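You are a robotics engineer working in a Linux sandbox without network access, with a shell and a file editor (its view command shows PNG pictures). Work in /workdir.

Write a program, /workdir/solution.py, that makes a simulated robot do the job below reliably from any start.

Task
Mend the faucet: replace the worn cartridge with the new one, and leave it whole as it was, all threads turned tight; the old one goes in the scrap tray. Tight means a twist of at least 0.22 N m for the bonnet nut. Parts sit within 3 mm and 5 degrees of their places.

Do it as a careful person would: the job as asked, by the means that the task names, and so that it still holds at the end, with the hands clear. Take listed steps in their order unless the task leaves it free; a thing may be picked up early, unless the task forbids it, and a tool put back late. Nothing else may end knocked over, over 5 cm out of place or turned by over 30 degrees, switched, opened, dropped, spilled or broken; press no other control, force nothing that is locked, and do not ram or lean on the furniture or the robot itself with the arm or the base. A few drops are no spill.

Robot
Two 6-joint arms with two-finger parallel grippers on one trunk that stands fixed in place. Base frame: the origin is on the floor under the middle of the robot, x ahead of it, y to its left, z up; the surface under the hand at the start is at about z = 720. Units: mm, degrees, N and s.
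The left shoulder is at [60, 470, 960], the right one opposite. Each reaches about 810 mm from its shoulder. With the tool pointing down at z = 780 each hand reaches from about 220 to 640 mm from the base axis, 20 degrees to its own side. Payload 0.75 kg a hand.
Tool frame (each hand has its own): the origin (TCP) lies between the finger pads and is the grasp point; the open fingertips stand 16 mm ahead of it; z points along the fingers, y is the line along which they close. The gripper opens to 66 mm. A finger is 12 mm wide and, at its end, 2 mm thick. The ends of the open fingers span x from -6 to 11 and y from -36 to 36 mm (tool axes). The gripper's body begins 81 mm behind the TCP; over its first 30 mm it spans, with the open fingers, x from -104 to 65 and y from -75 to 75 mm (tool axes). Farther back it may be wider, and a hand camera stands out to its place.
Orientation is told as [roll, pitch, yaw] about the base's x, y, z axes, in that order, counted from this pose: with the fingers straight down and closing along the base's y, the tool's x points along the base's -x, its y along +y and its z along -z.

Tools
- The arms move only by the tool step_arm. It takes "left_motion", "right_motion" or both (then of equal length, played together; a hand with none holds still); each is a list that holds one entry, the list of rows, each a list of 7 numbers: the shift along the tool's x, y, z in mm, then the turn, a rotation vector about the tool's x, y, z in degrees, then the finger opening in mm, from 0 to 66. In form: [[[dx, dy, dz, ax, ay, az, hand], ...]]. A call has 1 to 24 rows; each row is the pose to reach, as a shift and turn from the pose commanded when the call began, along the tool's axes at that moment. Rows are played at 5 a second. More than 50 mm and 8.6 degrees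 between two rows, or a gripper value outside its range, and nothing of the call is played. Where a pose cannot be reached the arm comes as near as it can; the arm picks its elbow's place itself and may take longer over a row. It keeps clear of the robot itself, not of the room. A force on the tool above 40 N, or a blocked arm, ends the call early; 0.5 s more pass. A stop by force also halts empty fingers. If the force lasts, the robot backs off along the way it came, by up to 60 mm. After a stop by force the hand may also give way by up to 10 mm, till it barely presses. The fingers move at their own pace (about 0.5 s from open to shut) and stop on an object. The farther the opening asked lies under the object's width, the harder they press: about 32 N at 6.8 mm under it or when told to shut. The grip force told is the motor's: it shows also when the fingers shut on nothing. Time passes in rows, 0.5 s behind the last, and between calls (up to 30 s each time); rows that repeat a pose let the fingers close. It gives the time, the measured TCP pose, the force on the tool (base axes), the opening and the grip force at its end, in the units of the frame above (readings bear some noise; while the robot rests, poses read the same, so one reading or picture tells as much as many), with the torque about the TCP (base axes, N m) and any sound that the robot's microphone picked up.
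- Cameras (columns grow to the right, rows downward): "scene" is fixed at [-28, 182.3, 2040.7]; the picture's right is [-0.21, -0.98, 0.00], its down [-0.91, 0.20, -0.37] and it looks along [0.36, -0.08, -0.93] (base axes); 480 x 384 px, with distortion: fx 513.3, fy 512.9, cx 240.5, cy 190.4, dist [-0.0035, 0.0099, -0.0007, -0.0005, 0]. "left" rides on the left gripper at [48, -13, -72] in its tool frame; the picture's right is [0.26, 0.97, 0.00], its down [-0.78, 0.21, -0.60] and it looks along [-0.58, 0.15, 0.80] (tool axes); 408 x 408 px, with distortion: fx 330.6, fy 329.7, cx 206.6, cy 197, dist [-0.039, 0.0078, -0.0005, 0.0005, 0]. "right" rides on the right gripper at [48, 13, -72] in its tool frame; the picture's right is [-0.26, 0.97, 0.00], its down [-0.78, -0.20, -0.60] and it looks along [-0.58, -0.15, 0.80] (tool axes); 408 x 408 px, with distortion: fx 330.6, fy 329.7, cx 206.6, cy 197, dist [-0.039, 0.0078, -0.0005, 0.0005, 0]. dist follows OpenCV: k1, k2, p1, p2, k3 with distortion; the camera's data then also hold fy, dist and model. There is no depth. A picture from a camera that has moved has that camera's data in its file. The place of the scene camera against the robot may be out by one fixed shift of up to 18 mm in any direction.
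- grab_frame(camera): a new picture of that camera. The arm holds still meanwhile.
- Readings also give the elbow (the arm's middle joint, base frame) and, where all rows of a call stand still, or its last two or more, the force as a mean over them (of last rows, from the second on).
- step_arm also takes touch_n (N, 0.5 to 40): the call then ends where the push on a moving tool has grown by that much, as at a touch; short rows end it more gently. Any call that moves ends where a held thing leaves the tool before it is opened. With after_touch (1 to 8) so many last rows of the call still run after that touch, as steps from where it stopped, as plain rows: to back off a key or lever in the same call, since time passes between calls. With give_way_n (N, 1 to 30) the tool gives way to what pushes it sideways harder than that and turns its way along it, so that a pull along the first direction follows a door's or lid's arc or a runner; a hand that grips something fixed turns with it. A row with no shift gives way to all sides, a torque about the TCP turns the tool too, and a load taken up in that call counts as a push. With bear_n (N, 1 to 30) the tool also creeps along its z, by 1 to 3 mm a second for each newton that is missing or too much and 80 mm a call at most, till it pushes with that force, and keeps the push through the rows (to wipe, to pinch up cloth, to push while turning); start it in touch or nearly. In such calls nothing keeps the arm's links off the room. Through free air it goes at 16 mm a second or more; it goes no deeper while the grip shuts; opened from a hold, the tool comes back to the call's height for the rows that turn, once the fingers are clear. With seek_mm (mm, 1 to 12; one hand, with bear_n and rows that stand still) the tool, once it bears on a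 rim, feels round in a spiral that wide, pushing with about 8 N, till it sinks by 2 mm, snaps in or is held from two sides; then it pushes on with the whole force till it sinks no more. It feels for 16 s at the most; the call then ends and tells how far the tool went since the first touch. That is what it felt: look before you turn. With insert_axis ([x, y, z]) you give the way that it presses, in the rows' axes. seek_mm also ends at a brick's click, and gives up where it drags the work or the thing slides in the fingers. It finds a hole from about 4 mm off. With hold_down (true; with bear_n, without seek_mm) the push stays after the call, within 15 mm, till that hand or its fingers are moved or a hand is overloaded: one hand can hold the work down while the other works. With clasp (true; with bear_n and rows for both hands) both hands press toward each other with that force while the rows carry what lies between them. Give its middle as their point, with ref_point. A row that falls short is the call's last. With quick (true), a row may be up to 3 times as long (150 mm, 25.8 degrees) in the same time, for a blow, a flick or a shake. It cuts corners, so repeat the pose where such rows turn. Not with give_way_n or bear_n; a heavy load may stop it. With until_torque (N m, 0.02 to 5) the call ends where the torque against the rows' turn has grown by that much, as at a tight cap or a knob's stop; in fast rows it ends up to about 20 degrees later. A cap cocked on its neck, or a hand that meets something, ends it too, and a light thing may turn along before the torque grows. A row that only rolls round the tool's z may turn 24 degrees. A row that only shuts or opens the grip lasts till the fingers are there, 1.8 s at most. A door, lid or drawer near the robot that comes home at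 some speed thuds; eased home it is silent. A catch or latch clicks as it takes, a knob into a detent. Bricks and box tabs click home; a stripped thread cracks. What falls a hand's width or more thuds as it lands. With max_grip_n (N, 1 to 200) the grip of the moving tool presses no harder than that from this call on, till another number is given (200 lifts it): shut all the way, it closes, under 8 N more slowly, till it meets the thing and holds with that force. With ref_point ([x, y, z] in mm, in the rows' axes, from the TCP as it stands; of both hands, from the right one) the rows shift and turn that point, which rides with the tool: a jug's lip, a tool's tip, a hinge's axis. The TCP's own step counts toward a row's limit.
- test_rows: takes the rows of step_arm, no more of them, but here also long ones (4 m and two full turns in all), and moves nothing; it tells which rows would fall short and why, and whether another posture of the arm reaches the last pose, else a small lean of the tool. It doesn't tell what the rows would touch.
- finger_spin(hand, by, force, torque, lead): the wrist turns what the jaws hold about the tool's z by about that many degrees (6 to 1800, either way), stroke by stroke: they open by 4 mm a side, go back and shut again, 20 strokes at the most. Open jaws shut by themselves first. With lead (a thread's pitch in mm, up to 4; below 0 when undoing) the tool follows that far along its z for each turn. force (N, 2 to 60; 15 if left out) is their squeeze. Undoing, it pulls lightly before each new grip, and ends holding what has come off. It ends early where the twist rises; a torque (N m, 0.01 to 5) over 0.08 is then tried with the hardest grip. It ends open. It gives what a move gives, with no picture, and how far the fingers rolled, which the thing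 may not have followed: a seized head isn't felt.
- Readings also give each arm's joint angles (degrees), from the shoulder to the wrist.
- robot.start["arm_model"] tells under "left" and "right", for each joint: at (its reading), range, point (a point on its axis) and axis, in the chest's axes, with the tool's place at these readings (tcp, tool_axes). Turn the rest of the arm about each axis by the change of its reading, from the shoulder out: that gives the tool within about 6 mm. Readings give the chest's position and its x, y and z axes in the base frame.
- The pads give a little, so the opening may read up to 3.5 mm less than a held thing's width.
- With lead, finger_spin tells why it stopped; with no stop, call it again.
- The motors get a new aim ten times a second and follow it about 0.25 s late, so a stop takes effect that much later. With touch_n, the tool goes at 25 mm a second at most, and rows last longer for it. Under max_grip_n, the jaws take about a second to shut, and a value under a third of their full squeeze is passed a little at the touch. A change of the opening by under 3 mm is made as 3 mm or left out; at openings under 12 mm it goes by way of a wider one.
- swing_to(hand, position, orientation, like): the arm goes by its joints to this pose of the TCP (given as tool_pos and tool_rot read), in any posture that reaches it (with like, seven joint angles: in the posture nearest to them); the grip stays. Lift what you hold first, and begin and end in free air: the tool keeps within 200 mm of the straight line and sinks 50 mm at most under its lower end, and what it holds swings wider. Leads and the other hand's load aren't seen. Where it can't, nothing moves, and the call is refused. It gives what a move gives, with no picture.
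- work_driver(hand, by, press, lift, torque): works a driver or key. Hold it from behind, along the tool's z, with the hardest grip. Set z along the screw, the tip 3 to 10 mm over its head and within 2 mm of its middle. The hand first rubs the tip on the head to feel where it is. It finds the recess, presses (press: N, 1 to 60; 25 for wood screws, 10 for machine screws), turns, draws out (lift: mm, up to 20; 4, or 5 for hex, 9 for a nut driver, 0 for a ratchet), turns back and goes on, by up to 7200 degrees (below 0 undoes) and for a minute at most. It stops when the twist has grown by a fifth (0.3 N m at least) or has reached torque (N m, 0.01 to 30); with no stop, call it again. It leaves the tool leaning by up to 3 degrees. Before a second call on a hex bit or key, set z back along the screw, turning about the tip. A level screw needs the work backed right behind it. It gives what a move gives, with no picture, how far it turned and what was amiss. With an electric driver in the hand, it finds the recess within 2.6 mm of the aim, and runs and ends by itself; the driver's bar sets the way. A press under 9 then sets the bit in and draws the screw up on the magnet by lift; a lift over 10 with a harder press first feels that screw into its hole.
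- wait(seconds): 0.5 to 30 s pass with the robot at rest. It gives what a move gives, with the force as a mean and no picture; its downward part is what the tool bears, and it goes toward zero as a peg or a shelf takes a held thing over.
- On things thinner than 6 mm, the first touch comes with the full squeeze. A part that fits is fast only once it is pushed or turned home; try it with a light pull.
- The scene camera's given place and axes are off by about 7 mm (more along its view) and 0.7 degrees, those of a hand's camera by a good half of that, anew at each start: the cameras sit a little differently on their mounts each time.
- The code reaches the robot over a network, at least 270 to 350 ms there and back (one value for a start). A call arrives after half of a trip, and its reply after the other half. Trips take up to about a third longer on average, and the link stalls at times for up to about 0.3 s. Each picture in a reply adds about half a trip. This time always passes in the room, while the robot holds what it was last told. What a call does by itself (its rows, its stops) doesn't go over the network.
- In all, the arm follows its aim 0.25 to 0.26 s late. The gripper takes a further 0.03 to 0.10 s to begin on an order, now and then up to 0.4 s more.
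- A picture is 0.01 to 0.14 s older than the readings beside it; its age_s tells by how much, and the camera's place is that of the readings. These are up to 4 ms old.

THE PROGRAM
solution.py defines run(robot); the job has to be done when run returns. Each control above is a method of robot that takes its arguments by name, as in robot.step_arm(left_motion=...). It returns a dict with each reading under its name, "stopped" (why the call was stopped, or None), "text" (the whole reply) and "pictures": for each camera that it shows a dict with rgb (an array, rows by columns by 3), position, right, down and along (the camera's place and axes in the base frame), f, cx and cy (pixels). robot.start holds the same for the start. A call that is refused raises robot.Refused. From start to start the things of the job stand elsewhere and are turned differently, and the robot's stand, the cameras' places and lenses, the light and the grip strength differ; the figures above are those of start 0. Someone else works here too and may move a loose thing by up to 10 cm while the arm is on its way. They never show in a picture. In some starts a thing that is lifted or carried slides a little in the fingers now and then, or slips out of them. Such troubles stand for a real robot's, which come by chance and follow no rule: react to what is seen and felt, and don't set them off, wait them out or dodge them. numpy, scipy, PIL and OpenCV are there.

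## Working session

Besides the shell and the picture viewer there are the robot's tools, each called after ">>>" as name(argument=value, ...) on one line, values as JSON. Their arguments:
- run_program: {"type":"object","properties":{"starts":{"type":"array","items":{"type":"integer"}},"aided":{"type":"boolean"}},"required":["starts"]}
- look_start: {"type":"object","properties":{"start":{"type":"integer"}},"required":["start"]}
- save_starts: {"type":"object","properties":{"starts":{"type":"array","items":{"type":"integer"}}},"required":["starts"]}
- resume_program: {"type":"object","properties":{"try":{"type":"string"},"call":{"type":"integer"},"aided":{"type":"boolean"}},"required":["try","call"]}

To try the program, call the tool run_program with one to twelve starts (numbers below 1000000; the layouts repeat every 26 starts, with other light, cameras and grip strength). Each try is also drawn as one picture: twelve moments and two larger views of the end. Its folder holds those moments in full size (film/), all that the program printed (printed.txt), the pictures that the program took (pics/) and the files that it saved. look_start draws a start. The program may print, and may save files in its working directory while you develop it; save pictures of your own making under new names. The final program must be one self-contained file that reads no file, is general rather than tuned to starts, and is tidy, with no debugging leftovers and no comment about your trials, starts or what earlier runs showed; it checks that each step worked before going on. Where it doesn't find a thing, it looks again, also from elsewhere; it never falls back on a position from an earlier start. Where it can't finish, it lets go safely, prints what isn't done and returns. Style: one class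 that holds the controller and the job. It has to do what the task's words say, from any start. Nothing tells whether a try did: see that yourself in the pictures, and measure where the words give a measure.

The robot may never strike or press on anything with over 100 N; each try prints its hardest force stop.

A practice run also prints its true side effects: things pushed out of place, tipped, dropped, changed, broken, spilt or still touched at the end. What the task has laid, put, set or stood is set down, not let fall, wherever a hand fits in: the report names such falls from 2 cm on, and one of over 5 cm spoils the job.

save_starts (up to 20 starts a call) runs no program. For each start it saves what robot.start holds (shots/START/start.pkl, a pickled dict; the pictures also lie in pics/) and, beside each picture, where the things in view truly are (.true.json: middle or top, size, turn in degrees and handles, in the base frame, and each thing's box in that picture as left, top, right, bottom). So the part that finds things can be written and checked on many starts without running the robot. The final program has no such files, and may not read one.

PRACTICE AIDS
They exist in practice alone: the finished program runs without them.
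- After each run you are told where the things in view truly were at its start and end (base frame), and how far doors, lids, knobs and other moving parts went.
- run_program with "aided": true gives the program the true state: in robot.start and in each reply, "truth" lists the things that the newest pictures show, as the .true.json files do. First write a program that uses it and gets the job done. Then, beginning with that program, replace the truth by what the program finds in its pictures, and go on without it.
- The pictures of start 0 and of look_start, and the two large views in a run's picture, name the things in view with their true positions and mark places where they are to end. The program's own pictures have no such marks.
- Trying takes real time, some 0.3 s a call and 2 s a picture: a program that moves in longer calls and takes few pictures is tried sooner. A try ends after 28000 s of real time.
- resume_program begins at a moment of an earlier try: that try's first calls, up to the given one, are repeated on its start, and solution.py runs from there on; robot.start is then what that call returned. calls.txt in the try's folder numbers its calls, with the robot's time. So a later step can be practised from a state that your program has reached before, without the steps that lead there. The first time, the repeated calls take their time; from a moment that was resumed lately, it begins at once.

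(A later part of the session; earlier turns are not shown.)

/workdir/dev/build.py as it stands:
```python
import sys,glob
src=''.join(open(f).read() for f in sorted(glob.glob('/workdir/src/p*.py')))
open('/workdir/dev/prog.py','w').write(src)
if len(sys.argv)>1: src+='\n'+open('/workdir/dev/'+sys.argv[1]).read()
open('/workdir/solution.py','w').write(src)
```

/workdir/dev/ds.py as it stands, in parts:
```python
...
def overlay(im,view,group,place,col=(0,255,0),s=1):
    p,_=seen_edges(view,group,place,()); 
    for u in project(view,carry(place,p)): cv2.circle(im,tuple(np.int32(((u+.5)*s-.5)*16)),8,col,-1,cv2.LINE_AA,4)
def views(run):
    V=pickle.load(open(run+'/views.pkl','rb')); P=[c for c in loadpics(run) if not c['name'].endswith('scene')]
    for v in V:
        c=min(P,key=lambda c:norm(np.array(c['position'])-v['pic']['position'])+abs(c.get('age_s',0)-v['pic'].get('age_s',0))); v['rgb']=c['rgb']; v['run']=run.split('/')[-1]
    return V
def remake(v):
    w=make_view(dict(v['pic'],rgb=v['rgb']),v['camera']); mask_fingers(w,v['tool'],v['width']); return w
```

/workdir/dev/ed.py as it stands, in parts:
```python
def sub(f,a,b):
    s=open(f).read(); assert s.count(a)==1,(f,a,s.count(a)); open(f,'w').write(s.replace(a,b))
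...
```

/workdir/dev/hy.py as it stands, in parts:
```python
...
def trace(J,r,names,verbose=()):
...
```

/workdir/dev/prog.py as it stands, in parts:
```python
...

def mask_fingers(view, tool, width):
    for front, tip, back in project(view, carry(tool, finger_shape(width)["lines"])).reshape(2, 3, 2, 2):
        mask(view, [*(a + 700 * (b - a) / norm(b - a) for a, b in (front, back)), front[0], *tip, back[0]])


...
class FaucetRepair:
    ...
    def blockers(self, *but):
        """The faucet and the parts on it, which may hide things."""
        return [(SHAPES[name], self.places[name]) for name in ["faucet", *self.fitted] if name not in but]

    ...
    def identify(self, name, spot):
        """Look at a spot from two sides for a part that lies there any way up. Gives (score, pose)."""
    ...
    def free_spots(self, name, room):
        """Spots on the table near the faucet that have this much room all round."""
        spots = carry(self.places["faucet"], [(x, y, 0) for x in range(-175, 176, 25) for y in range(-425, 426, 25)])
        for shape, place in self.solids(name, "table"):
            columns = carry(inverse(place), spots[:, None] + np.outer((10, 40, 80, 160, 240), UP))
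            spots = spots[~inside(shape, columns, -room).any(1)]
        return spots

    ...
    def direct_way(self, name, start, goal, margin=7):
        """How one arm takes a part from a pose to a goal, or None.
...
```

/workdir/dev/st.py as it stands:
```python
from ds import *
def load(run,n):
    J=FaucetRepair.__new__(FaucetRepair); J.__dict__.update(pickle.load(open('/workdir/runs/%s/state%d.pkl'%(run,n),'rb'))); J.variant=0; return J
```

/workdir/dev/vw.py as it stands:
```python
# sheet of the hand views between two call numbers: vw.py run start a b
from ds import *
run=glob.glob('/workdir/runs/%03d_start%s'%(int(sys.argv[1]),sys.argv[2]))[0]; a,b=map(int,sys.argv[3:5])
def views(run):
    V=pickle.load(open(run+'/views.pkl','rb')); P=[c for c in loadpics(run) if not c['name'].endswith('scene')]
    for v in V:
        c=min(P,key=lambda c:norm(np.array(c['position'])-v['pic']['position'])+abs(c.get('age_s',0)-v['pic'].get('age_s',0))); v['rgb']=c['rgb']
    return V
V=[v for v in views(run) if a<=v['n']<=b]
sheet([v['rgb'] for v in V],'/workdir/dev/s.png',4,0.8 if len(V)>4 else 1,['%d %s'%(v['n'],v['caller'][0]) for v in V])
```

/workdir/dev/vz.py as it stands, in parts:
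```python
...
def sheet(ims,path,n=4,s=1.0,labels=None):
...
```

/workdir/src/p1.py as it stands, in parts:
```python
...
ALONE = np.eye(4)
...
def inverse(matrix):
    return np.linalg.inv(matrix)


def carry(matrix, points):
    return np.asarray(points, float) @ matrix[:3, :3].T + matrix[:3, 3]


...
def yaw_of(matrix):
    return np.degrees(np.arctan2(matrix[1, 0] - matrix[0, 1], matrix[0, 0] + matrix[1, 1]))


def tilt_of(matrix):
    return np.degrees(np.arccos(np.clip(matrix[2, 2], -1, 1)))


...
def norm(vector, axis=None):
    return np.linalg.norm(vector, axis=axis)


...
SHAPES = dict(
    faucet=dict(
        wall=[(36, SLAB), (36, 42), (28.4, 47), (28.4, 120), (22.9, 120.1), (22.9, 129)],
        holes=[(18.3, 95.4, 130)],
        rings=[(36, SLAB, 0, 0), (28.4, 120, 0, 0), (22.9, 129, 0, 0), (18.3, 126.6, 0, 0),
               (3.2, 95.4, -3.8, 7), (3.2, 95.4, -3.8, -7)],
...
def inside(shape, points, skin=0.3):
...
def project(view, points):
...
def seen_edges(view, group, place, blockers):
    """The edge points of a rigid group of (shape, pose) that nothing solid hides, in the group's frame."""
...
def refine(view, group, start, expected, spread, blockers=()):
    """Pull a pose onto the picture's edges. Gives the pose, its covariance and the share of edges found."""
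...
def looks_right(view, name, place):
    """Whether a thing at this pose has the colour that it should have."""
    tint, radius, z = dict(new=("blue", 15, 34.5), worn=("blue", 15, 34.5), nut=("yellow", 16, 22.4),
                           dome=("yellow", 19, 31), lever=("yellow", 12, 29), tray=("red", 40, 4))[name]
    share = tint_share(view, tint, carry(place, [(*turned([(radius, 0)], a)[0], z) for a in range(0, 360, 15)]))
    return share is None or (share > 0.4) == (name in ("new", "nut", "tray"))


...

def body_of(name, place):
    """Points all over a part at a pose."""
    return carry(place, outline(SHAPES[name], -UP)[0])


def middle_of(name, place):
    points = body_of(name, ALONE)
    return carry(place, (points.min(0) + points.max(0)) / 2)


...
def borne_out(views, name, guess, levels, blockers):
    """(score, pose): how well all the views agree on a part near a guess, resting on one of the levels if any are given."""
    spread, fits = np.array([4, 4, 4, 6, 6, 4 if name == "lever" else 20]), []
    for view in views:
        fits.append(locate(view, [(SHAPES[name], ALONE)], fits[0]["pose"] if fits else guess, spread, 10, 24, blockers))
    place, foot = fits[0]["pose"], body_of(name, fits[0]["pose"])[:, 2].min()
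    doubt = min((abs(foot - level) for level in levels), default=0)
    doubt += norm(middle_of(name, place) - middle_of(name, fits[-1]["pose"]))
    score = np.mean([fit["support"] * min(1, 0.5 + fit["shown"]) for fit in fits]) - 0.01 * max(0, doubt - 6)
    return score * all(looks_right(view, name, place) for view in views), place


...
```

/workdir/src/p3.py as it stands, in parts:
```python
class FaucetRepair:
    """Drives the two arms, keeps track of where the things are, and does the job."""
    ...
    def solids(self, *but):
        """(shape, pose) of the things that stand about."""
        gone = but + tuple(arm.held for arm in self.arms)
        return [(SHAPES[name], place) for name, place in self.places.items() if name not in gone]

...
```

View /workdir/dev/s.png

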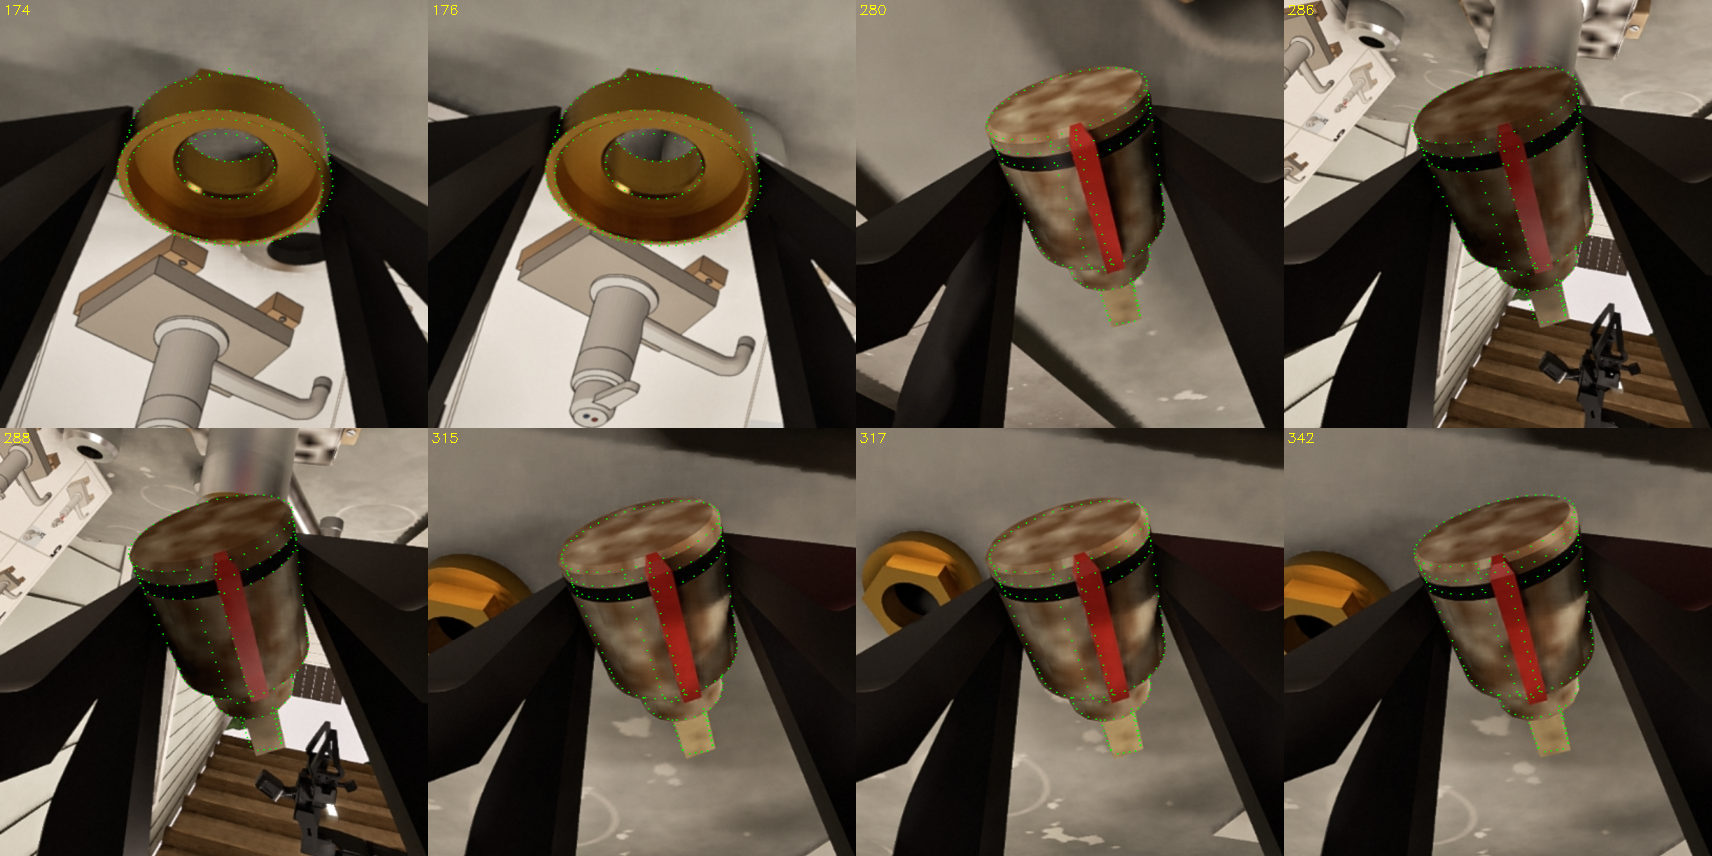

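```bash
cd /workdir/dev; export PYTHONPATH=.:$PYTHONPATH; grep -v "^=== state\|bear\|>>" ../runs/036_start33/trace.txt | cut -c1-200 | sed -n 131,160p; echo; grep -v "^=== state\|bear\|>>" ../runs/036_start34/trace.txt | cut -c1-200 | sed -n 20,60p; cat > /tmp/a.py <<'EOF'
from st import *
J=load('036_start33',538)
for k,p in J.places.items(): print(k,p[:3,3],'%.0f %.1f'%(yaw_of(p),tilt_of(p)))
print(J.fitted,J.main.hand)
s=J.places['nut']
print(J.direct_way('nut',s,'table'))
print(J.free_spots('nut',48))
EOF
python /tmp/a.py
```

```text
 461-461 t1024 plan  ('new', 'faucet') right tool [ 453.16 -127.10  788.46] tilt 0 -> [266.30  -2.16   0.00]
 463-464 t1032 sight r new True | est-true [-2.40 -2.47 -1.48] yaw 123/122 tilt 0/0
 466-467 t1038 grip r w 9.1 hold [  -0.17    0.00  -69.64    0.08   -0.31 -179.95]
 468-469 t1040 check_hold r w 9.1 hold [ -1.31  -0.04 -69.81   0.60  -0.15 178.83] | est-true [-1.71 -1.92 -1.28] yaw 121/122 tilt 0/0
 474-475 t1059 check_hold r w 9.1 hold [ -1.40  -0.09 -69.60   0.66   0.06 179.31] | est-true [-3.38 -3.15 -1.43] yaw 0/1 tilt 0/0
 485-486 t1075 sight r new True | est-true [-3.46 -2.81 -1.04] yaw 1/0 tilt 0/0
 486-486 t1075 plan  ('new', 'faucet') left tool [267.09  -1.83 788.66] tilt 0 -> faucet
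 494-495 t1103 sight l new True | est-true [-3.51 -0.32 -1.68] yaw 0/0 tilt 0/0
 498-499 t1111 grip l w 9.1 hold [ -0.27  -0.00 -69.14  -0.00   0.07 179.82]
 500-501 t1113 check_hold l w 9.1 hold [  -0.55    0.31  -69.30   -0.69    0.64 -179.54] | est-true [-4.03 -0.49 -1.79] yaw 1/1 tilt 1/1
 506-507 t1130 check_hold l w 9.1 hold [  -0.76   -0.00  -69.71   -1.28    0.02 -179.50] | est-true [-3.48 -2.02 -1.79] yaw -180/-180 tilt 1/1
 507-513 t1139 enter l 
 538-538 t1170 gauge  new 0.3 | est-true [-3.23 -1.92 -1.20] yaw -180/-180 tilt 0/0
 538-538 plan RAISES neither arm can bring the bonnet nut to the faucet
Mishap: neither arm can bring the bonnet nut to the faucet
 538-540 t1204 free_hands  
 540-540 plan RAISES neither arm can bring the bonnet nut to the faucet
Mishap: neither arm can bring the bonnet nut to the faucet
 540-540 t1204 free_hands  
 540-540 plan RAISES neither arm can bring the bonnet nut to the faucet
Mishap: neither arm can bring the bonnet nut to the faucet
 540-540 t1204 free_hands  
 540-540 plan RAISES neither arm can bring the bonnet nut to the faucet
Mishap: neither arm can bring the bonnet nut to the faucet
 540-540 t1204 free_hands  
 540-540 plan RAISES neither arm can bring the bonnet nut to the faucet
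Mishap: neither arm can bring the bonnet nut to the faucet
 540-540 t1204 free_hands  
 540-540 plan RAISES neither arm can bring the bonnet nut to the faucet
Mishap: neither arm can bring the bonnet nut to the faucet

 109-110 t248 grip l w 49.5 hold [  0.67   0.00 -22.45   0.16   0.06  20.14]
 114-115 t263 grip l w 49.8 hold [  0.04   0.00 -21.89   0.11   0.18  19.88]
 118-119 t276 grip l w 50.2 hold [ -1.01   0.00 -21.95   0.18   0.22  19.94]
 124-125 t291 grip l w 50.2 hold [ -1.22   0.00 -22.76  -0.29   0.75 179.90]
 125-132 t300 draw l 13 True
 133-134 t302 check_hold l w 50.2 hold [ -0.98  -0.06 -18.46  -0.47   0.72 179.55] | est-true [-2.23 -3.53 -0.02] yaw 179/-77 tilt 1/0
DROP
Mishap: the bonnet nut has slipped out of the fingers
 137-139 t315 free_hands  
 141-141 t320 identify  nut at [ 438.00  112.00  720.00] score 0.00
 141-145 t332 identify  nut at [ 418.03   46.74  849.00] score 0.62
 139-145 t332 seek  nut True ['worn']
 145-145 t332 plan  ('nut', 'table') left tool [ 411.18   43.01  858.81] tilt 20 -> table
 147-148 t345 sight l nut True
 148-148 t345 plan  ('nut', 'table') left tool [ 415.35   45.02  865.04] tilt 12 -> table
 149-150 t348 sight l nut True
 150-150 t348 plan  ('nut', 'table') left tool [ 417.81   50.03  865.80] tilt 0 -> table
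 152-153 t357 sight l nut True
 153-153 t357 plan  ('nut', 'table') left tool [ 412.35   46.03  864.51] tilt 0 -> table
 154-155 t360 sight l nut False
 156-157 t364 sight l nut True
 157-157 t364 plan  ('nut', 'table') left tool [ 414.51   47.41  860.23] tilt 0 -> table
 158-159 t368 sight l nut True
 163-164 grip RAISES the fingers have missed the bonnet nut
Mishap: the fingers have missed the bonnet nut
 164-166 t383 free_hands  
 166-166 t383 plan  ('nut', 'table') left tool [ 412.41   45.54  864.31] tilt 0 -> table
 167-168 t387 sight l nut True
 170-171 grip RAISES the fingers have missed the bonnet nut
Mishap: the fingers have missed the bonnet nut
 171-173 t398 free_hands  
 173-173 t398 plan  ('nut', 'table') left tool [ 414.27   41.95  866.38] tilt 0 -> table
 174-175 t401 sight l nut True
 178-179 grip RAISES the fingers have missed the bonnet nut
Mishap: the fingers have missed the bonnet nut
 179-181 t414 free_hands  
 181-181 t414 plan  ('nut', 'table') left tool [ 418.15   41.35  865.84] tilt 0 -> table
 184-185 t428 sight l nut False
 187-188 t435 sight l nut True
 188-188 t435 plan  ('nut', 'table') left tool [ 415.51   45.41  858.65] tilt 0 -> table
 190-191 t443 sight l nut False
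table [   0.00    0.00  720.00] 0 0.0
trunk [ 0.00  0.00  0.00] 0 0.0
faucet [ 416.22   48.09  720.00] -180 0.0
lever [ 491.56  247.06  719.40] 152 0.0
leaflet [ 628.02  118.00  720.00] -11 61.3
tray [ 412.55 -241.67  715.40] 91 0.0
dome [ 603.44  156.58  720.69] 57 0.0
nut [ 544.90 -352.41  719.64] 84 0.0
worn [ 407.87 -239.65  722.72] -147 0.0
new [ 416.22   48.09  814.50] -180 0.0
['new'] left
namespace(arm=namespace(hand='right', axes=array([[ 0.00,  0.00,  1.00],
       [-0.77,  0.63,  0.00],
       [-0.77,  0.63,  0.00],
       [ 0.63,  0.77,  0.09],
       [-0.77,  0.63,  0.00],
       [-0.01, -0.01, -1.00]]), points=array([[  59.90, -470.00,  912.10],
       [  59.90, -470.00,  960.20],
       [ 129.40, -385.40, 1245.80],
       [ 255.90, -231.50, 1263.40],
       [ 319.10, -154.50, 1272.20],
       [ 318.40, -155.30, 1167.50]]), shoulder=array([  59.90, -470.00,  960.20]), zero=array([ 50.59,   9.75,  75.20,   0.04,  95.65,  50.47]), limits=array([[-175.00, -104.00,    2.00, -175.00, -105.00, -175.00],
       [ 175.00,   70.00,  178.00,  175.00,  126.00,  175.00]]), home=array([[  -1.00,   -0.00,   -0.01,  317.80],
       [  -0.00,    1.00,   -0.01, -156.00],
       [   0.01,   -0.01,   -1.00, 1072.50],
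       [   0.00,    0.00,    0.00,    1.00]]), mount=array([[ -0.26,  -0.78,  -0.58,  47.98],
       [  0.97,  -0.21,  -0.15,  11.68],
       [  0.00,  -0.60,   0.80, -71.85],
       [  0.00,   0.00,   0.00,   1.00]]), error=array([ 1.13,  0.25, -0.04, -2.18, -0.37, -0.34, -0.80, -2.30, -0.90, -0.13, -0.16,  0.01, -1.66,  3.18,  5.03, -0.19, -0.00, -0.14]), sightings=[(None, array([[-0.26,  0.97,  0.00,  2.70],
       [-0.77, -0.20, -0.60, -6.69],
       [-0.58, -0.15,  0.80, 82.12],
       [ 0.00,  0.00,  0.00,  1.00]]), array([[ 2.98,  0.00,  0.00,  0.00,  0.00,  0.00],
       [ 0.08,  2.81,  0.00,  0.00,  0.00,  0.00],
       [ 0.71,  0.05,  1.70,  0.00,  0.00,  0.00],
       [ 0.10, -0.58, -0.15,  2.00,  0.00,  0.00],
       [-0.36,  0.07,  0.53,  0.43,  1.88,  0.00],
       [ 0.22, -1.16, -0.12, -1.42, -0.23,  4.02]])), (array([57.38, 20.48, 77.03, -0.97, 62.81,  2.19]), array([[  0.68,  -0.73,   0.04,   2.17],
       [ -0.42,  -0.35,   0.84, -67.72],
       [ -0.59,  -0.59,  -0.55, 247.98],
       [  0.00,   0.00,   0.00,   1.00]]), array([[ 1.91,  0.00,  0.00,  0.00,  0.00,  0.00],
       [-1.44,  2.39,  0.00,  0.00,  0.00,  0.00],
       [-1.31, -1.29,  2.13,  0.00,  0.00,  0.00],
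       [ 0.06, -0.15,  0.64,  5.01,  0.00,  0.00],
       [-0.11, -0.04, -0.38,  0.98,  5.37,  0.00],
       [-0.06,  0.17, -0.27, -0.23,  1.78,  3.01]])), (None, array([[-0.25,  0.97,  0.00,  2.71],
       [-0.77, -0.20, -0.60, -6.69],
       [-0.58, -0.15,  0.80, 82.11],
       [ 0.00,  0.00,  0.00,  1.00]]), array([[ 2.98,  0.00,  0.00,  0.00,  0.00,  0.00],
       [ 0.04,  2.80,  0.00,  0.00,  0.00,  0.00],
       [ 0.75,  0.02,  1.70,  0.00,  0.00,  0.00],
       [ 0.07, -0.62, -0.11,  2.00,  0.00,  0.00],
       [-0.32,  0.09,  0.52,  0.43,  1.87,  0.00],
       [ 0.16, -1.14, -0.20, -1.45, -0.24,  4.09]])), (array([ 51.31,  29.72,  66.88,   3.39,  64.03, -72.93]), array([[  0.91,   0.31,  -0.28,   0.06],
       [  0.41,  -0.57,   0.72, -57.57],
       [  0.06,  -0.76,  -0.64, 208.44],
       [  0.00,   0.00,   0.00,   1.00]]), array([[ 3.11,  0.00,  0.00,  0.00,  0.00,  0.00],
       [-0.26,  2.14,  0.00,  0.00,  0.00,  0.00],
       [-0.19, -1.46,  2.06,  0.00,  0.00,  0.00],
       [ 0.11, -0.48,  0.83,  4.16,  0.00,  0.00],
       [ 0.03, -0.05, -0.10, -0.28,  6.63,  0.00],
       [ 0.13,  0.07, -0.46, -0.26,  0.32,  3.09]])), (None, array([[-0.25,  0.97,  0.00,  2.75],
       [-0.77, -0.20, -0.60, -6.72],
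       [-0.58, -0.15,  0.80, 82.13],
       [ 0.00,  0.00,  0.00,  1.00]]), array([[ 2.99,  0.00,  0.00,  0.00,  0.00,  0.00],
       [ 0.08,  2.83,  0.00,  0.00,  0.00,  0.00],
       [ 0.73, -0.06,  1.71,  0.00,  0.00,  0.00],
       [ 0.07, -0.60, -0.05,  2.02,  0.00,  0.00],
       [-0.34,  0.07,  0.57,  0.40,  1.89,  0.00],
       [ 0.17, -1.13, -0.25, -1.46, -0.24,  4.09]])), (array([ 58.18,  33.69,  58.89,   1.07,  67.79,  74.48]), array([[ -0.46,  -0.82,   0.34,   3.21],
       [ -0.58,   0.57,   0.59, -57.82],
       [ -0.67,   0.08,  -0.73, 208.41],
       [  0.00,   0.00,   0.00,   1.00]]), array([[ 2.21,  0.00,  0.00,  0.00,  0.00,  0.00],
       [-0.15,  3.14,  0.00,  0.00,  0.00,  0.00],
       [-1.56, -0.21,  1.99,  0.00,  0.00,  0.00],
       [ 0.17, -0.11,  0.33,  6.78,  0.00,  0.00],
       [ 0.10, -0.08, -0.48, -0.14,  5.32,  0.00],
       [-0.02,  0.29,  0.04, -1.27,  0.71,  4.48]])), (None, array([[-0.26,  0.97,  0.00,  2.69],
       [-0.77, -0.20, -0.60, -6.64],
       [-0.58, -0.15,  0.80, 82.04],
       [ 0.00,  0.00,  0.00,  1.00]]), array([[ 2.98,  0.00,  0.00,  0.00,  0.00,  0.00],
       [ 0.09,  2.81,  0.00,  0.00,  0.00,  0.00],
       [ 0.66,  0.02,  1.73,  0.00,  0.00,  0.00],
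       [ 0.12, -0.63, -0.18,  2.05,  0.00,  0.00],
       [-0.39,  0.08,  0.54,  0.45,  1.88,  0.00],
       [ 0.22, -1.16, -0.13, -1.49, -0.20,  3.97]])), (array([ 55.41,  20.04,  95.09,   1.59,  30.34,   1.69]), array([[  0.67,  -0.73,   0.14,   1.43],
       [ -0.34,  -0.13,   0.93, -52.76],
       [ -0.66,  -0.68,  -0.33, 189.31],
       [  0.00,   0.00,   0.00,   1.00]]), array([[ 2.17,  0.00,  0.00,  0.00,  0.00,  0.00],
       [-1.40,  2.35,  0.00,  0.00,  0.00,  0.00],
       [-0.78, -0.84,  2.77,  0.00,  0.00,  0.00],
       [ 0.09, -0.16,  0.48,  4.61,  0.00,  0.00],
       [ 0.10, -0.10, -0.30,  0.49,  4.86, -0.00],
       [-0.28,  0.05, -0.09,  1.50,  3.39,  1.77]]))], q=array([ -7.58, -30.31, 118.09,   2.11,  92.30,  -5.82]), aim=array([[  -1.00,    0.02,    0.02,  259.59],
       [   0.02,    1.00,    0.04, -487.62],
       [  -0.02,    0.04,   -1.00, 1065.28],
       [   0.00,    0.00,    0.00,    1.00]]), anchored=np.True_, trim=array([ 0.00,  0.00,  0.00,  0.00,  0.00,  0.00]), opening=66.0, width=65.7, held=None, hold=array([[ 1.00,  0.01, -0.01,  1.40],
       [ 0.01, -1.00,  0.00, -0.09],
       [-0.01, -0.00, -1.00, 69.60],
       [ 0.00,  0.00,  0.00,  1.00]]), gripped=9.1, push=-2.7, twist=-0.02), tool=array([[  -1.00,   -0.00,   -0.00,  544.90],
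       [  -0.00,    1.00,    0.00, -352.41],
       [   0.00,    0.00,   -1.00,  740.64],
       [   0.00,    0.00,    0.00,    1.00]]), width=51, opening=66.0, hover=array([ 12.72,  41.32,  79.56,   2.38,  59.45,  13.95]), goal='table')
[[ 590.53  473.37  720.00]
 [ 590.57  448.37  720.00]
 [ 590.61  423.37  720.00]
 [ 590.65  398.37  720.00]
 [ 590.69  373.37  720.00]
 [ 590.73  348.37  720.00]
 [ 590.77  323.37  720.00]
 [ 590.81  298.37  720.00]
 [ 590.85  273.37  720.00]
 [ 590.89  248.37  720.00]
 [ 591.54 -151.63  720.00]
 [ 591.58 -176.63  720.00]
 [ 591.62 -201.63  720.00]
 [ 591.66 -226.63  720.00]
 [ 591.70 -251.63  720.00]
 [ 591.74 -276.63  720.00]
 [ 591.78 -301.63  720.00]
 [ 591.82 -326.63  720.00]
 [ 591.87 -351.63  720.00]
 [ 591.91 -376.63  720.00]
 [ 565.53  473.33  720.00]
 [ 565.57  448.33  720.00]
 [ 565.61  423.33  720.00]
 [ 565.65  398.33  720.00]
 [ 565.69  373.33  720.00]
 [ 565.73  348.33  720.00]
 [ 565.77  323.33  720.00]
 [ 565.81  298.33  720.00]
 [ 565.85  273.33  720.00]
 [ 565.89  248.33  720.00]
 [ 565.93  223.33  720.00]
 [ 566.18   73.33  720.00]
 [ 566.54 -151.67  720.00]
 [ 566.58 -176.67  720.00]
 [ 566.62 -201.67  720.00]
 [ 566.66 -226.67  720.00]
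 [ 566.70 -251.67  720.00]
 [ 566.74 -276.67  720.00]
 [ 566.78 -301.67  720.00]
 [ 566.82 -326.67  720.00]
 [ 566.87 -351.67  720.00]
 [ 566.91 -376.67  720.00]
 [ 540.53  473.29  720.00]
 [ 540.57  448.29  720.00]
 [ 540.61  423.29  720.00]
 [ 540.65  398.29  720.00]
 [ 540.69  373.29  720.00]
 [ 540.73  348.29  720.00]
 [ 540.77  323.29  720.00]
 [ 540.81  298.29  720.00]
 [ 541.54 -151.71  720.00]
 [ 541.58 -176.71  720.00]
 [ 541.62 -201.71  720.00]
 [ 541.66 -226.71  720.00]
 [ 541.70 -251.71  720.00]
 [ 541.74 -276.71  720.00]
 [ 541.78 -301.71  720.00]
 [ 541.83 -326.71  720.00]
 [ 541.87 -351.71  720.00]
 [ 541.91 -376.71  720.00]
 [ 515.53  473.25  720.00]
 [ 515.57  448.25  720.00]
 [ 515.61  423.25  720.00]
 [ 515.65  398.25  720.00]
 [ 515.69  373.25  720.00]
 [ 515.73  348.25  720.00]
 [ 515.77  323.25  720.00]
 [ 516.46 -101.75  720.00]
 [ 516.50 -126.75  720.00]
 [ 516.54 -151.75  720.00]
 [ 516.58 -176.75  720.00]
 [ 516.62 -201.75  720.00]
 [ 516.66 -226.75  720.00]
 [ 516.70 -251.75  720.00]
 [ 516.74 -276.75  720.00]
 [ 516.78 -301.75  720.00]
 [ 516.83 -326.75  720.00]
 [ 516.87 -351.75  720.00]
 [ 516.91 -376.75  720.00]
 [ 490.53  473.21  720.00]
 [ 490.57  448.21  720.00]
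 [ 490.61  423.21  720.00]
 [ 490.65  398.21  720.00]
 [ 490.69  373.21  720.00]
 [ 490.73  348.21  720.00]
 [ 490.77  323.21  720.00]
 [ 491.46 -101.79  720.00]
 [ 491.50 -126.79  720.00]
 [ 491.91 -376.79  720.00]
 [ 465.53  473.17  720.00]
 [ 465.57  448.17  720.00]
 [ 465.61  423.17  720.00]
 [ 465.65  398.17  720.00]
 [ 465.69  373.17  720.00]
 [ 465.73  348.17  720.00]
 [ 466.46 -101.83  720.00]
 [ 466.50 -126.83  720.00]
 [ 466.91 -376.83  720.00]
 [ 440.53  473.13  720.00]
 [ 440.57  448.13  720.00]
 [ 440.61  423.13  720.00]
 [ 440.65  398.13  720.00]
 [ 440.69  373.13  720.00]
 [ 440.73  348.13  720.00]
 [ 440.97  198.13  720.00]
 [ 441.46 -101.87  720.00]
 [ 441.50 -126.87  720.00]
 [ 441.91 -376.87  720.00]
 [ 415.53  473.08  720.00]
 [ 415.57  448.08  720.00]
 [ 415.61  423.08  720.00]
 [ 415.65  398.08  720.00]
 [ 415.69  373.09  720.00]
 [ 415.93  223.09  720.00]
 [ 416.46 -101.91  720.00]
 [ 416.50 -126.91  720.00]
 [ 416.91 -376.91  720.00]
 [ 390.53  473.04  720.00]
 [ 390.57  448.04  720.00]
 [ 390.61  423.04  720.00]
 [ 390.65  398.04  720.00]
 [ 390.69  373.04  720.00]
 [ 390.73  348.04  720.00]
 [ 391.46 -101.95  720.00]
 [ 391.50 -126.95  720.00]
 [ 391.91 -376.95  720.00]
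 [ 365.53  473.00  720.00]
 [ 365.57  448.00  720.00]
 [ 365.61  423.00  720.00]
 [ 365.65  398.00  720.00]
 [ 365.69  373.00  720.00]
 [ 365.73  348.00  720.00]
 [ 365.77  323.00  720.00]
 [ 365.81  298.00  720.00]
 [ 366.46 -102.00  720.00]
 [ 366.50 -127.00  720.00]
 [ 366.91 -377.00  720.00]
 [ 340.53  472.96  720.00]
 [ 340.57  447.96  720.00]
 [ 340.61  422.96  720.00]
 [ 340.65  397.96  720.00]
 [ 340.69  372.96  720.00]
 [ 340.73  347.96  720.00]
 [ 340.77  322.96  720.00]
 [ 340.81  297.96  720.00]
 [ 340.85  272.96  720.00]
 [ 340.89  247.96  720.00]
 [ 341.46 -102.04  720.00]
 [ 341.50 -127.04  720.00]
 [ 341.91 -377.04  720.00]
 [ 315.53  472.92  720.00]
 [ 315.57  447.92  720.00]
 [ 315.61  422.92  720.00]
 [ 315.65  397.92  720.00]
 [ 315.69  372.92  720.00]
 [ 315.73  347.92  720.00]
 [ 315.77  322.92  720.00]
 [ 315.81  297.92  720.00]
 [ 315.85  272.92  720.00]
 [ 315.89  247.92  720.00]
 [ 316.46 -102.08  720.00]
 [ 316.50 -127.08  720.00]
 [ 316.91 -377.08  720.00]
 [ 290.53  472.88  720.00]
 [ 290.57  447.88  720.00]
 [ 290.61  422.88  720.00]
 [ 290.65  397.88  720.00]
 [ 290.69  372.88  720.00]
 [ 290.73  347.88  720.00]
 [ 290.77  322.88  720.00]
 [ 290.81  297.88  720.00]
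 [ 290.85  272.88  720.00]
 [ 290.89  247.88  720.00]
 [ 290.93  222.88  720.00]
 [ 290.97  197.88  720.00]
 [ 291.46 -102.12  720.00]
 [ 291.50 -127.12  720.00]
 [ 291.54 -152.12  720.00]
 [ 291.58 -177.12  720.00]
 [ 291.62 -202.12  720.00]
 [ 291.66 -227.12  720.00]
 [ 291.70 -252.12  720.00]
 [ 291.74 -277.12  720.00]
 [ 291.78 -302.12  720.00]
 [ 291.83 -327.12  720.00]
 [ 291.87 -352.12  720.00]
 [ 291.91 -377.12  720.00]
 [ 265.53  472.84  720.00]
 [ 265.57  447.84  720.00]
 [ 265.61  422.84  720.00]
 [ 265.65  397.84  720.00]
 [ 265.69  372.84  720.00]
 [ 265.73  347.84  720.00]
 [ 265.77  322.84  720.00]
 [ 265.81  297.84  720.00]
 [ 265.85  272.84  720.00]
 [ 265.89  247.84  720.00]
 [ 265.93  222.84  720.00]
 [ 265.97  197.84  720.00]
 [ 266.01  172.84  720.00]
 [ 266.05  147.84  720.00]
 [ 266.09  122.84  720.00]
 [ 266.14   97.84  720.00]
 [ 266.18   72.84  720.00]
 [ 266.22   47.84  720.00]
 [ 266.26   22.84  720.00]
 [ 266.30   -2.16  720.00]
 [ 266.34  -27.16  720.00]
 [ 266.38  -52.16  720.00]
 [ 266.42  -77.16  720.00]
 [ 266.46 -102.16  720.00]
 [ 266.50 -127.16  720.00]
 [ 266.54 -152.16  720.00]
 [ 266.58 -177.16  720.00]
 [ 266.62 -202.16  720.00]
 [ 266.66 -227.16  720.00]
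 [ 266.70 -252.16  720.00]
 [ 266.74 -277.16  720.00]
 [ 266.78 -302.16  720.00]
 [ 266.83 -327.16  720.00]
 [ 266.87 -352.16  720.00]
 [ 266.91 -377.16  720.00]
 [ 240.53  472.80  720.00]
 [ 240.57  447.80  720.00]
 [ 240.61  422.80  720.00]
 [ 240.65  397.80  720.00]
 [ 240.69  372.80  720.00]
 [ 240.73  347.80  720.00]
 [ 240.77  322.80  720.00]
 [ 240.81  297.80  720.00]
 [ 240.85  272.80  720.00]
 [ 240.89  247.80  720.00]
 [ 240.93  222.80  720.00]
 [ 240.97  197.80  720.00]
 [ 241.01  172.80  720.00]
 [ 241.05  147.80  720.00]
 [ 241.09  122.80  720.00]
 [ 241.14   97.80  720.00]
 [ 241.18   72.80  720.00]
 [ 241.22   47.80  720.00]
 [ 241.26   22.80  720.00]
 [ 241.30   -2.20  720.00]
 [ 241.34  -27.20  720.00]
 [ 241.38  -52.20  720.00]
 [ 241.42  -77.20  720.00]
 [ 241.46 -102.20  720.00]
 [ 241.50 -127.20  720.00]
 [ 241.54 -152.20  720.00]
 [ 241.58 -177.20  720.00]
 [ 241.62 -202.20  720.00]
 [ 241.66 -227.20  720.00]
 [ 241.70 -252.20  720.00]
 [ 241.74 -277.20  720.00]
 [ 241.78 -302.20  720.00]
 [ 241.83 -327.20  720.00]
 [ 241.87 -352.20  720.00]
 [ 241.91 -377.20  720.00]]
```

```bash
cd /workdir/dev; export PYTHONPATH=.:$PYTHONPATH; python vw.py 36 32 80 93; cp s.png s1.png; python vw.py 36 34 128 160
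```

```text
(no output)
```

```bash
cd /workdir/dev; export PYTHONPATH=.:$PYTHONPATH; cat > /tmp/a.py <<'EOF'
from st import *
V=[v for v in views('/workdir/runs/036_start34') if 140<v['n']<150]
J=load('036_start34',145)
ims=[]
for v in V:
    im=cv2.resize(v['rgb'],None,fx=1.5,fy=1.5); overlay(im,remake(v),[(SHAPES['nut'],ALONE)],J.places['nut'],(0,255,0),1.5); ims.append(im)
V=[v for v in views('/workdir/runs/036_start32') if 84<v['n']<93][-3:]
J=load('036_start32',92)
for v in V:
    im=cv2.resize(v['rgb'],None,fx=1.5,fy=1.5); overlay(im,remake(v),[(SHAPES['dome'],ALONE)],J.places['dome'],(0,255,0),1.5); ims.append(im)
sheet(ims,'/workdir/dev/s.png',3,0.8,['']*len(ims))
EOF
python /tmp/a.py
```

```text
(no output)
```

View /workdir/dev/s.png

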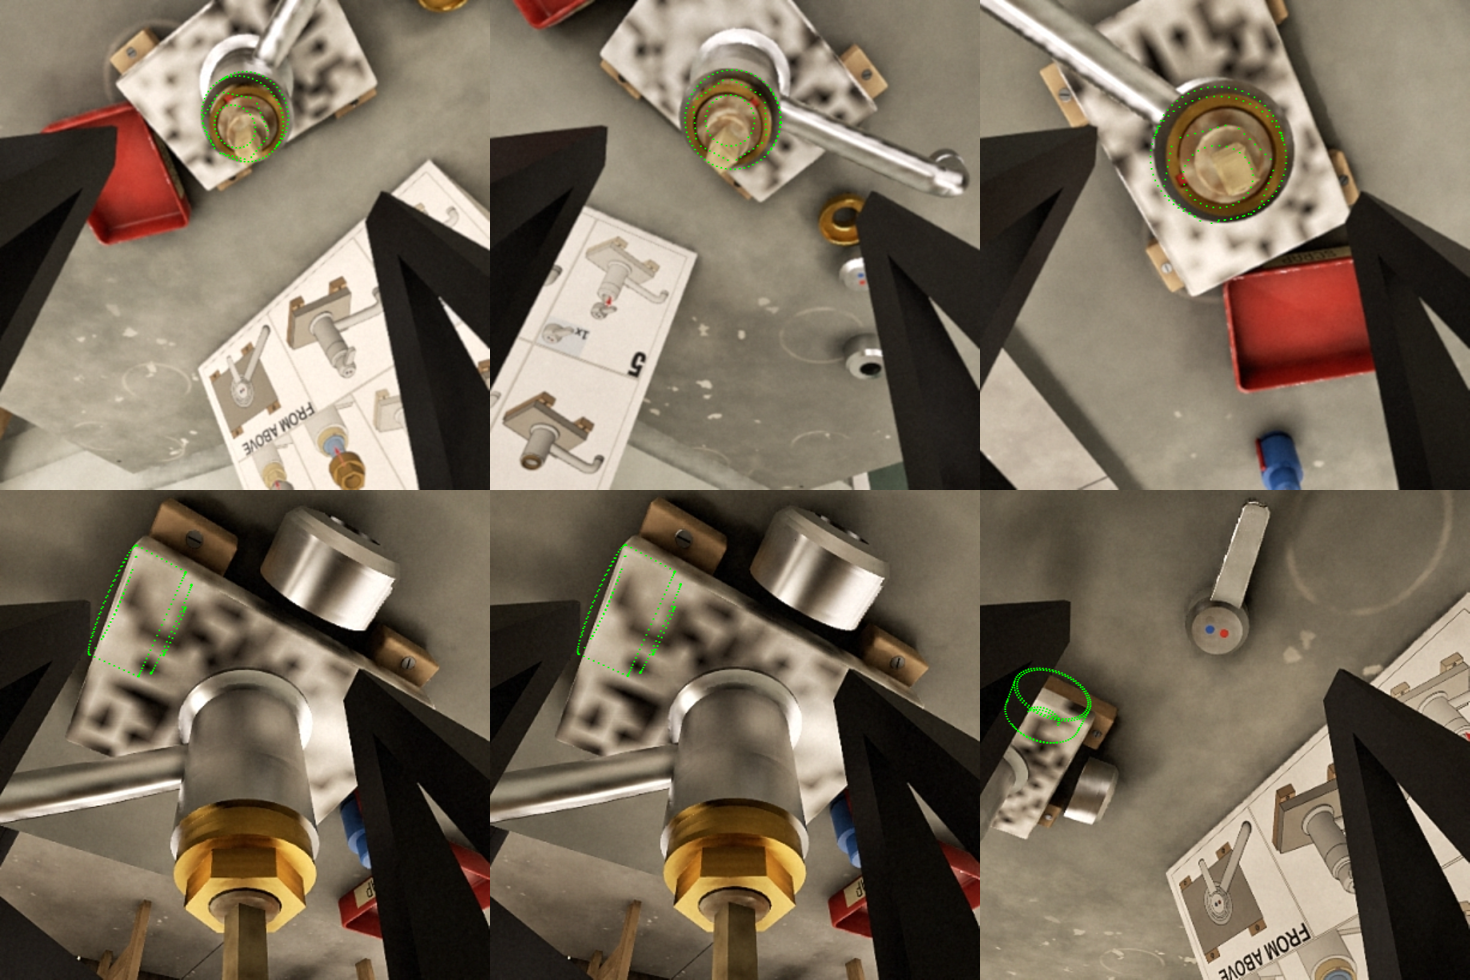

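```bash
cd /workdir/dev; export PYTHONPATH=.:$PYTHONPATH; cat ed.py; grep -h "identify" ../runs/036_start32/trace.txt | cut -c1-160; cat > /tmp/e.py <<'EOF'
from ed import *
sub(p2,'''def mask_fingers(''','''def mask_edges(view, solids):
    """Leave the edges of things that are known to be there out of what is measured in a view."""
    anchor = solids[0][1]
    group = [(shape, inverse(anchor) @ place) for shape, place in solids]
    anchor = refine(view, group, anchor, anchor, np.array([2, 2, 2, 0.5, 0.5, 0.5]))["pose"]
    points, along = seen_edges(view, group, anchor, ())
    strokes = project(view, carry(anchor, np.stack([points - 2 * along, points + 2 * along], 1)))
    cv2.polylines(view["free"], list(np.int32(np.round(strokes))), False, 0, 3)


def mask_fingers(''')
sub(p1,'''def body_of(name, place):''','''def sunk_in(name, place, solids):
    """Whether a part at this pose would be deep in one of the solids."""
    points = body_of(name, place)
    return any(inside(shape, carry(inverse(at), points), 4).mean() > 0.02 for shape, at in solids)


def body_of(name, place):''')
sub(p1,'''    return score * all(looks_right(view, name, place) for view in views), place''','''    return score * all(looks_right(view, name, place) for view in views) * (not sunk_in(name, place, blockers)), place''')
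EOF
python /tmp/e.py; cd ..; python dev/build.py x7.py; cd dev; cat > d12.py <<'EOF'
# offline identify over the identify calls of runs: d12.py masked run...
from st import *
import re
masked=int(sys.argv[1])
for run in sys.argv[2:]:
  for path in sorted(glob.glob('/workdir/runs/'+run)):
    V=views(path); 
    for l in open(path+'/trace.txt'):
        m=re.match(r' *(\d+)-(\d+) t\d+ identify  (\w+) at \[(.*?)\] score (\S+)',l)
        if not m: continue
        a,b,name,spot,sc=int(m[1]),int(m[2]),m[3],np.array(m[4].split(),float),m[5]
        vs=[v for v in V if a<v['n']<=b]
        if not vs: continue
        J=FaucetRepair.__new__(FaucetRepair); J.places=vs[0]['places']; J.fitted=vs[0]['fitted']; J.variant=0; J.misled=[]
        J.arms=[SimpleNamespace(shoulder=np.zeros(3),held=None)]; it=iter(vs); cur=[None]
        def face(*a):
            cur[0]=next(it,None); return cur[0] is not None
        def look(arm):
            w=remake(cur[0]); 
            if masked==1: mask_edges(w,J.blockers())
            return w
        J.face,J.look=face,look; t0=time.time()
        s,p=J.identify(name,spot); t=next((v['truth'][name] for v in vs if name in v['truth']),None)
        e=-1 if t is None or p is None else norm(middle_of(name,p)-t['centre'])
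        print(path[-7:],a,name,np.int32(spot),len(vs),'was',sc,'now %.2f err %.0f'%(s,e),t and (np.int32(t['centre']-spot),t['tilt']),'%.0f'%tilt_of(p) if p is not None else '','%.0fs'%(time.time()-t0),flush=True)
EOF
(python d12.py 0 '036_*' > /tmp/o0.txt & python d12.py 1 '036_*' > /tmp/o1.txt; wait); paste -d' ' /tmp/o0.txt <(grep -o "now.*err [-0-9]*" /tmp/o1.txt) | cut -c1-150
```

```text
def sub(f,a,b):
    s=open(f).read(); assert s.count(a)==1,(f,a,s.count(a)); open(f,'w').write(s.replace(a,b))
def cut(f,a,b,new):
    s=open(f).read(); i=s.index(a); j=s.index(b,i) if b else len(s); open(f,'w').write(s[:i]+new+s[j:])
p1,p2,p3,p4,p5=['/workdir/src/p%d.py'%i for i in range(1,6)]
  85-88 t190 identify  dome at [ 402.00  172.00  720.00] score 0.78 | est-true [-100.80   -0.16   -5.49] yaw 107/-131 tilt 97/90
start31 181 worn [ 518 -184  720] 1 was 0.18 now 0.18 err 42 (array([-59, -20,  39], dtype=int32), 0) 10 1s now 0.18 err 42
start31 183 worn [ 422 -276  720] 1 was 0.22 now 0.22 err 42 (array([ 37,  72,  39], dtype=int32), 0) 86 1s now 0.22 err 42
start31 185 worn [ 518 -252  720] 1 was 0.20 now 0.20 err 46 (array([-59,  48,  39], dtype=int32), 0) 8 1s now 0.20 err 46
start31 187 worn [ 326 -264  720] 1 was 0.24 now 0.24 err 141 (array([ 133,   60,   39], dtype=int32), 0) 77 1s now 0.24 err 141
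start31 189 worn [434 -56 720] 1 was 0.08 now 0.00 err 190 (array([  25, -148,   39], dtype=int32), 0) 9 1s now 0.00 err 181
start31 191 worn [414 -51 849] 2 was 0.45 now 0.45 err 190 (array([  44, -152,  -90], dtype=int32), 0) 30 3s now 0.35 err 212
start31 195 worn [382 -52 720] 1 was 0.38 now 0.00 err 179 (array([  77, -152,   39], dtype=int32), 0) 2 1s now 0.30 err 200
start31 197 worn [ 514   28  720] 1 was 0.32 now 0.08 err 235 (array([ -55, -232,   39], dtype=int32), 0) 12 1s now 0.00 err 225
start31 201 worn [ 470 -228  720] 2 was 0.72 now 0.72 err 6 (array([-11,  24,  39], dtype=int32), 0) 0 3s now 0.72 err 6
start32 85 dome [ 402  172  720] 1 was 0.78 now 0.12 err 35 (array([ 61,  16,  29], dtype=int32), 90) 10 3s now 0.19 err 30
start33 83 dome [ 416   47  849] 1 was 0.35 now 0.33 err 257 (array([ 187,  105, -113], dtype=int32), 0) 47 2s now 0.29 err 298
start33 85 dome [ 390   72  720] 1 was 0.42 now 0.00 err 235 (array([ 214,   81,   16], dtype=int32), 0) 78 2s now 0.00 err 250
start33 88 dome [ 494   76  720] 1 was 0.44 now 0.35 err 142 (array([ 110,   77,   16], dtype=int32), 0) 87 4s now 0.36 err 142
start33 93 dome [ 506  216  720] 1 was 0.20 now 0.20 err 139 (array([ 98, -63,  16], dtype=int32), 0) 6 1s now 0.20 err 139
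start33 96 dome [ 586  148  720] 2 was 0.81 now 0.81 err 5 (array([ 18,   5,  16], dtype=int32), 0) 1 4s now 0.81 err 5
start33 150 nut [ 506  216  720] 1 was 0.00 now 0.00 err 149 (array([  59, -100,   11], dtype=int32), 180) 8 1s now 0.00 err 149
start33 152 nut [ 494   76  720] 1 was 0.48 now 0.48 err 90 (array([ 71,  40,  11], dtype=int32), 180) 7 3s now 0.29 err 93
start33 155 nut [ 558  108  720] 2 was 0.77 now 0.77 err 4 (array([  7,   8,  11], dtype=int32), 180) 179 3s now 0.77 err 4
start33 264 worn [310 -36 720] 1 was 0.40 now 0.40 err 27 (array([ -7, -31,  19], dtype=int32), 90) 1 1s now 0.40 err 27
start33 266 worn [302 -88 720] 2 was 0.70 now 0.70 err 5 (array([  1,  21,  19], dtype=int32), 90) 89 3s now 0.70 err 5
start33 450 new [ 458 -120  720] 2 was 0.77 now 0.77 err 3 (array([-3, -5, 39], dtype=int32), 0) 0 3s now 0.77 err 3
start34 141 nut [ 418   46  849] 2 was 0.62 now 0.57 err -1 None 19 3s now 0.00 err -1
```

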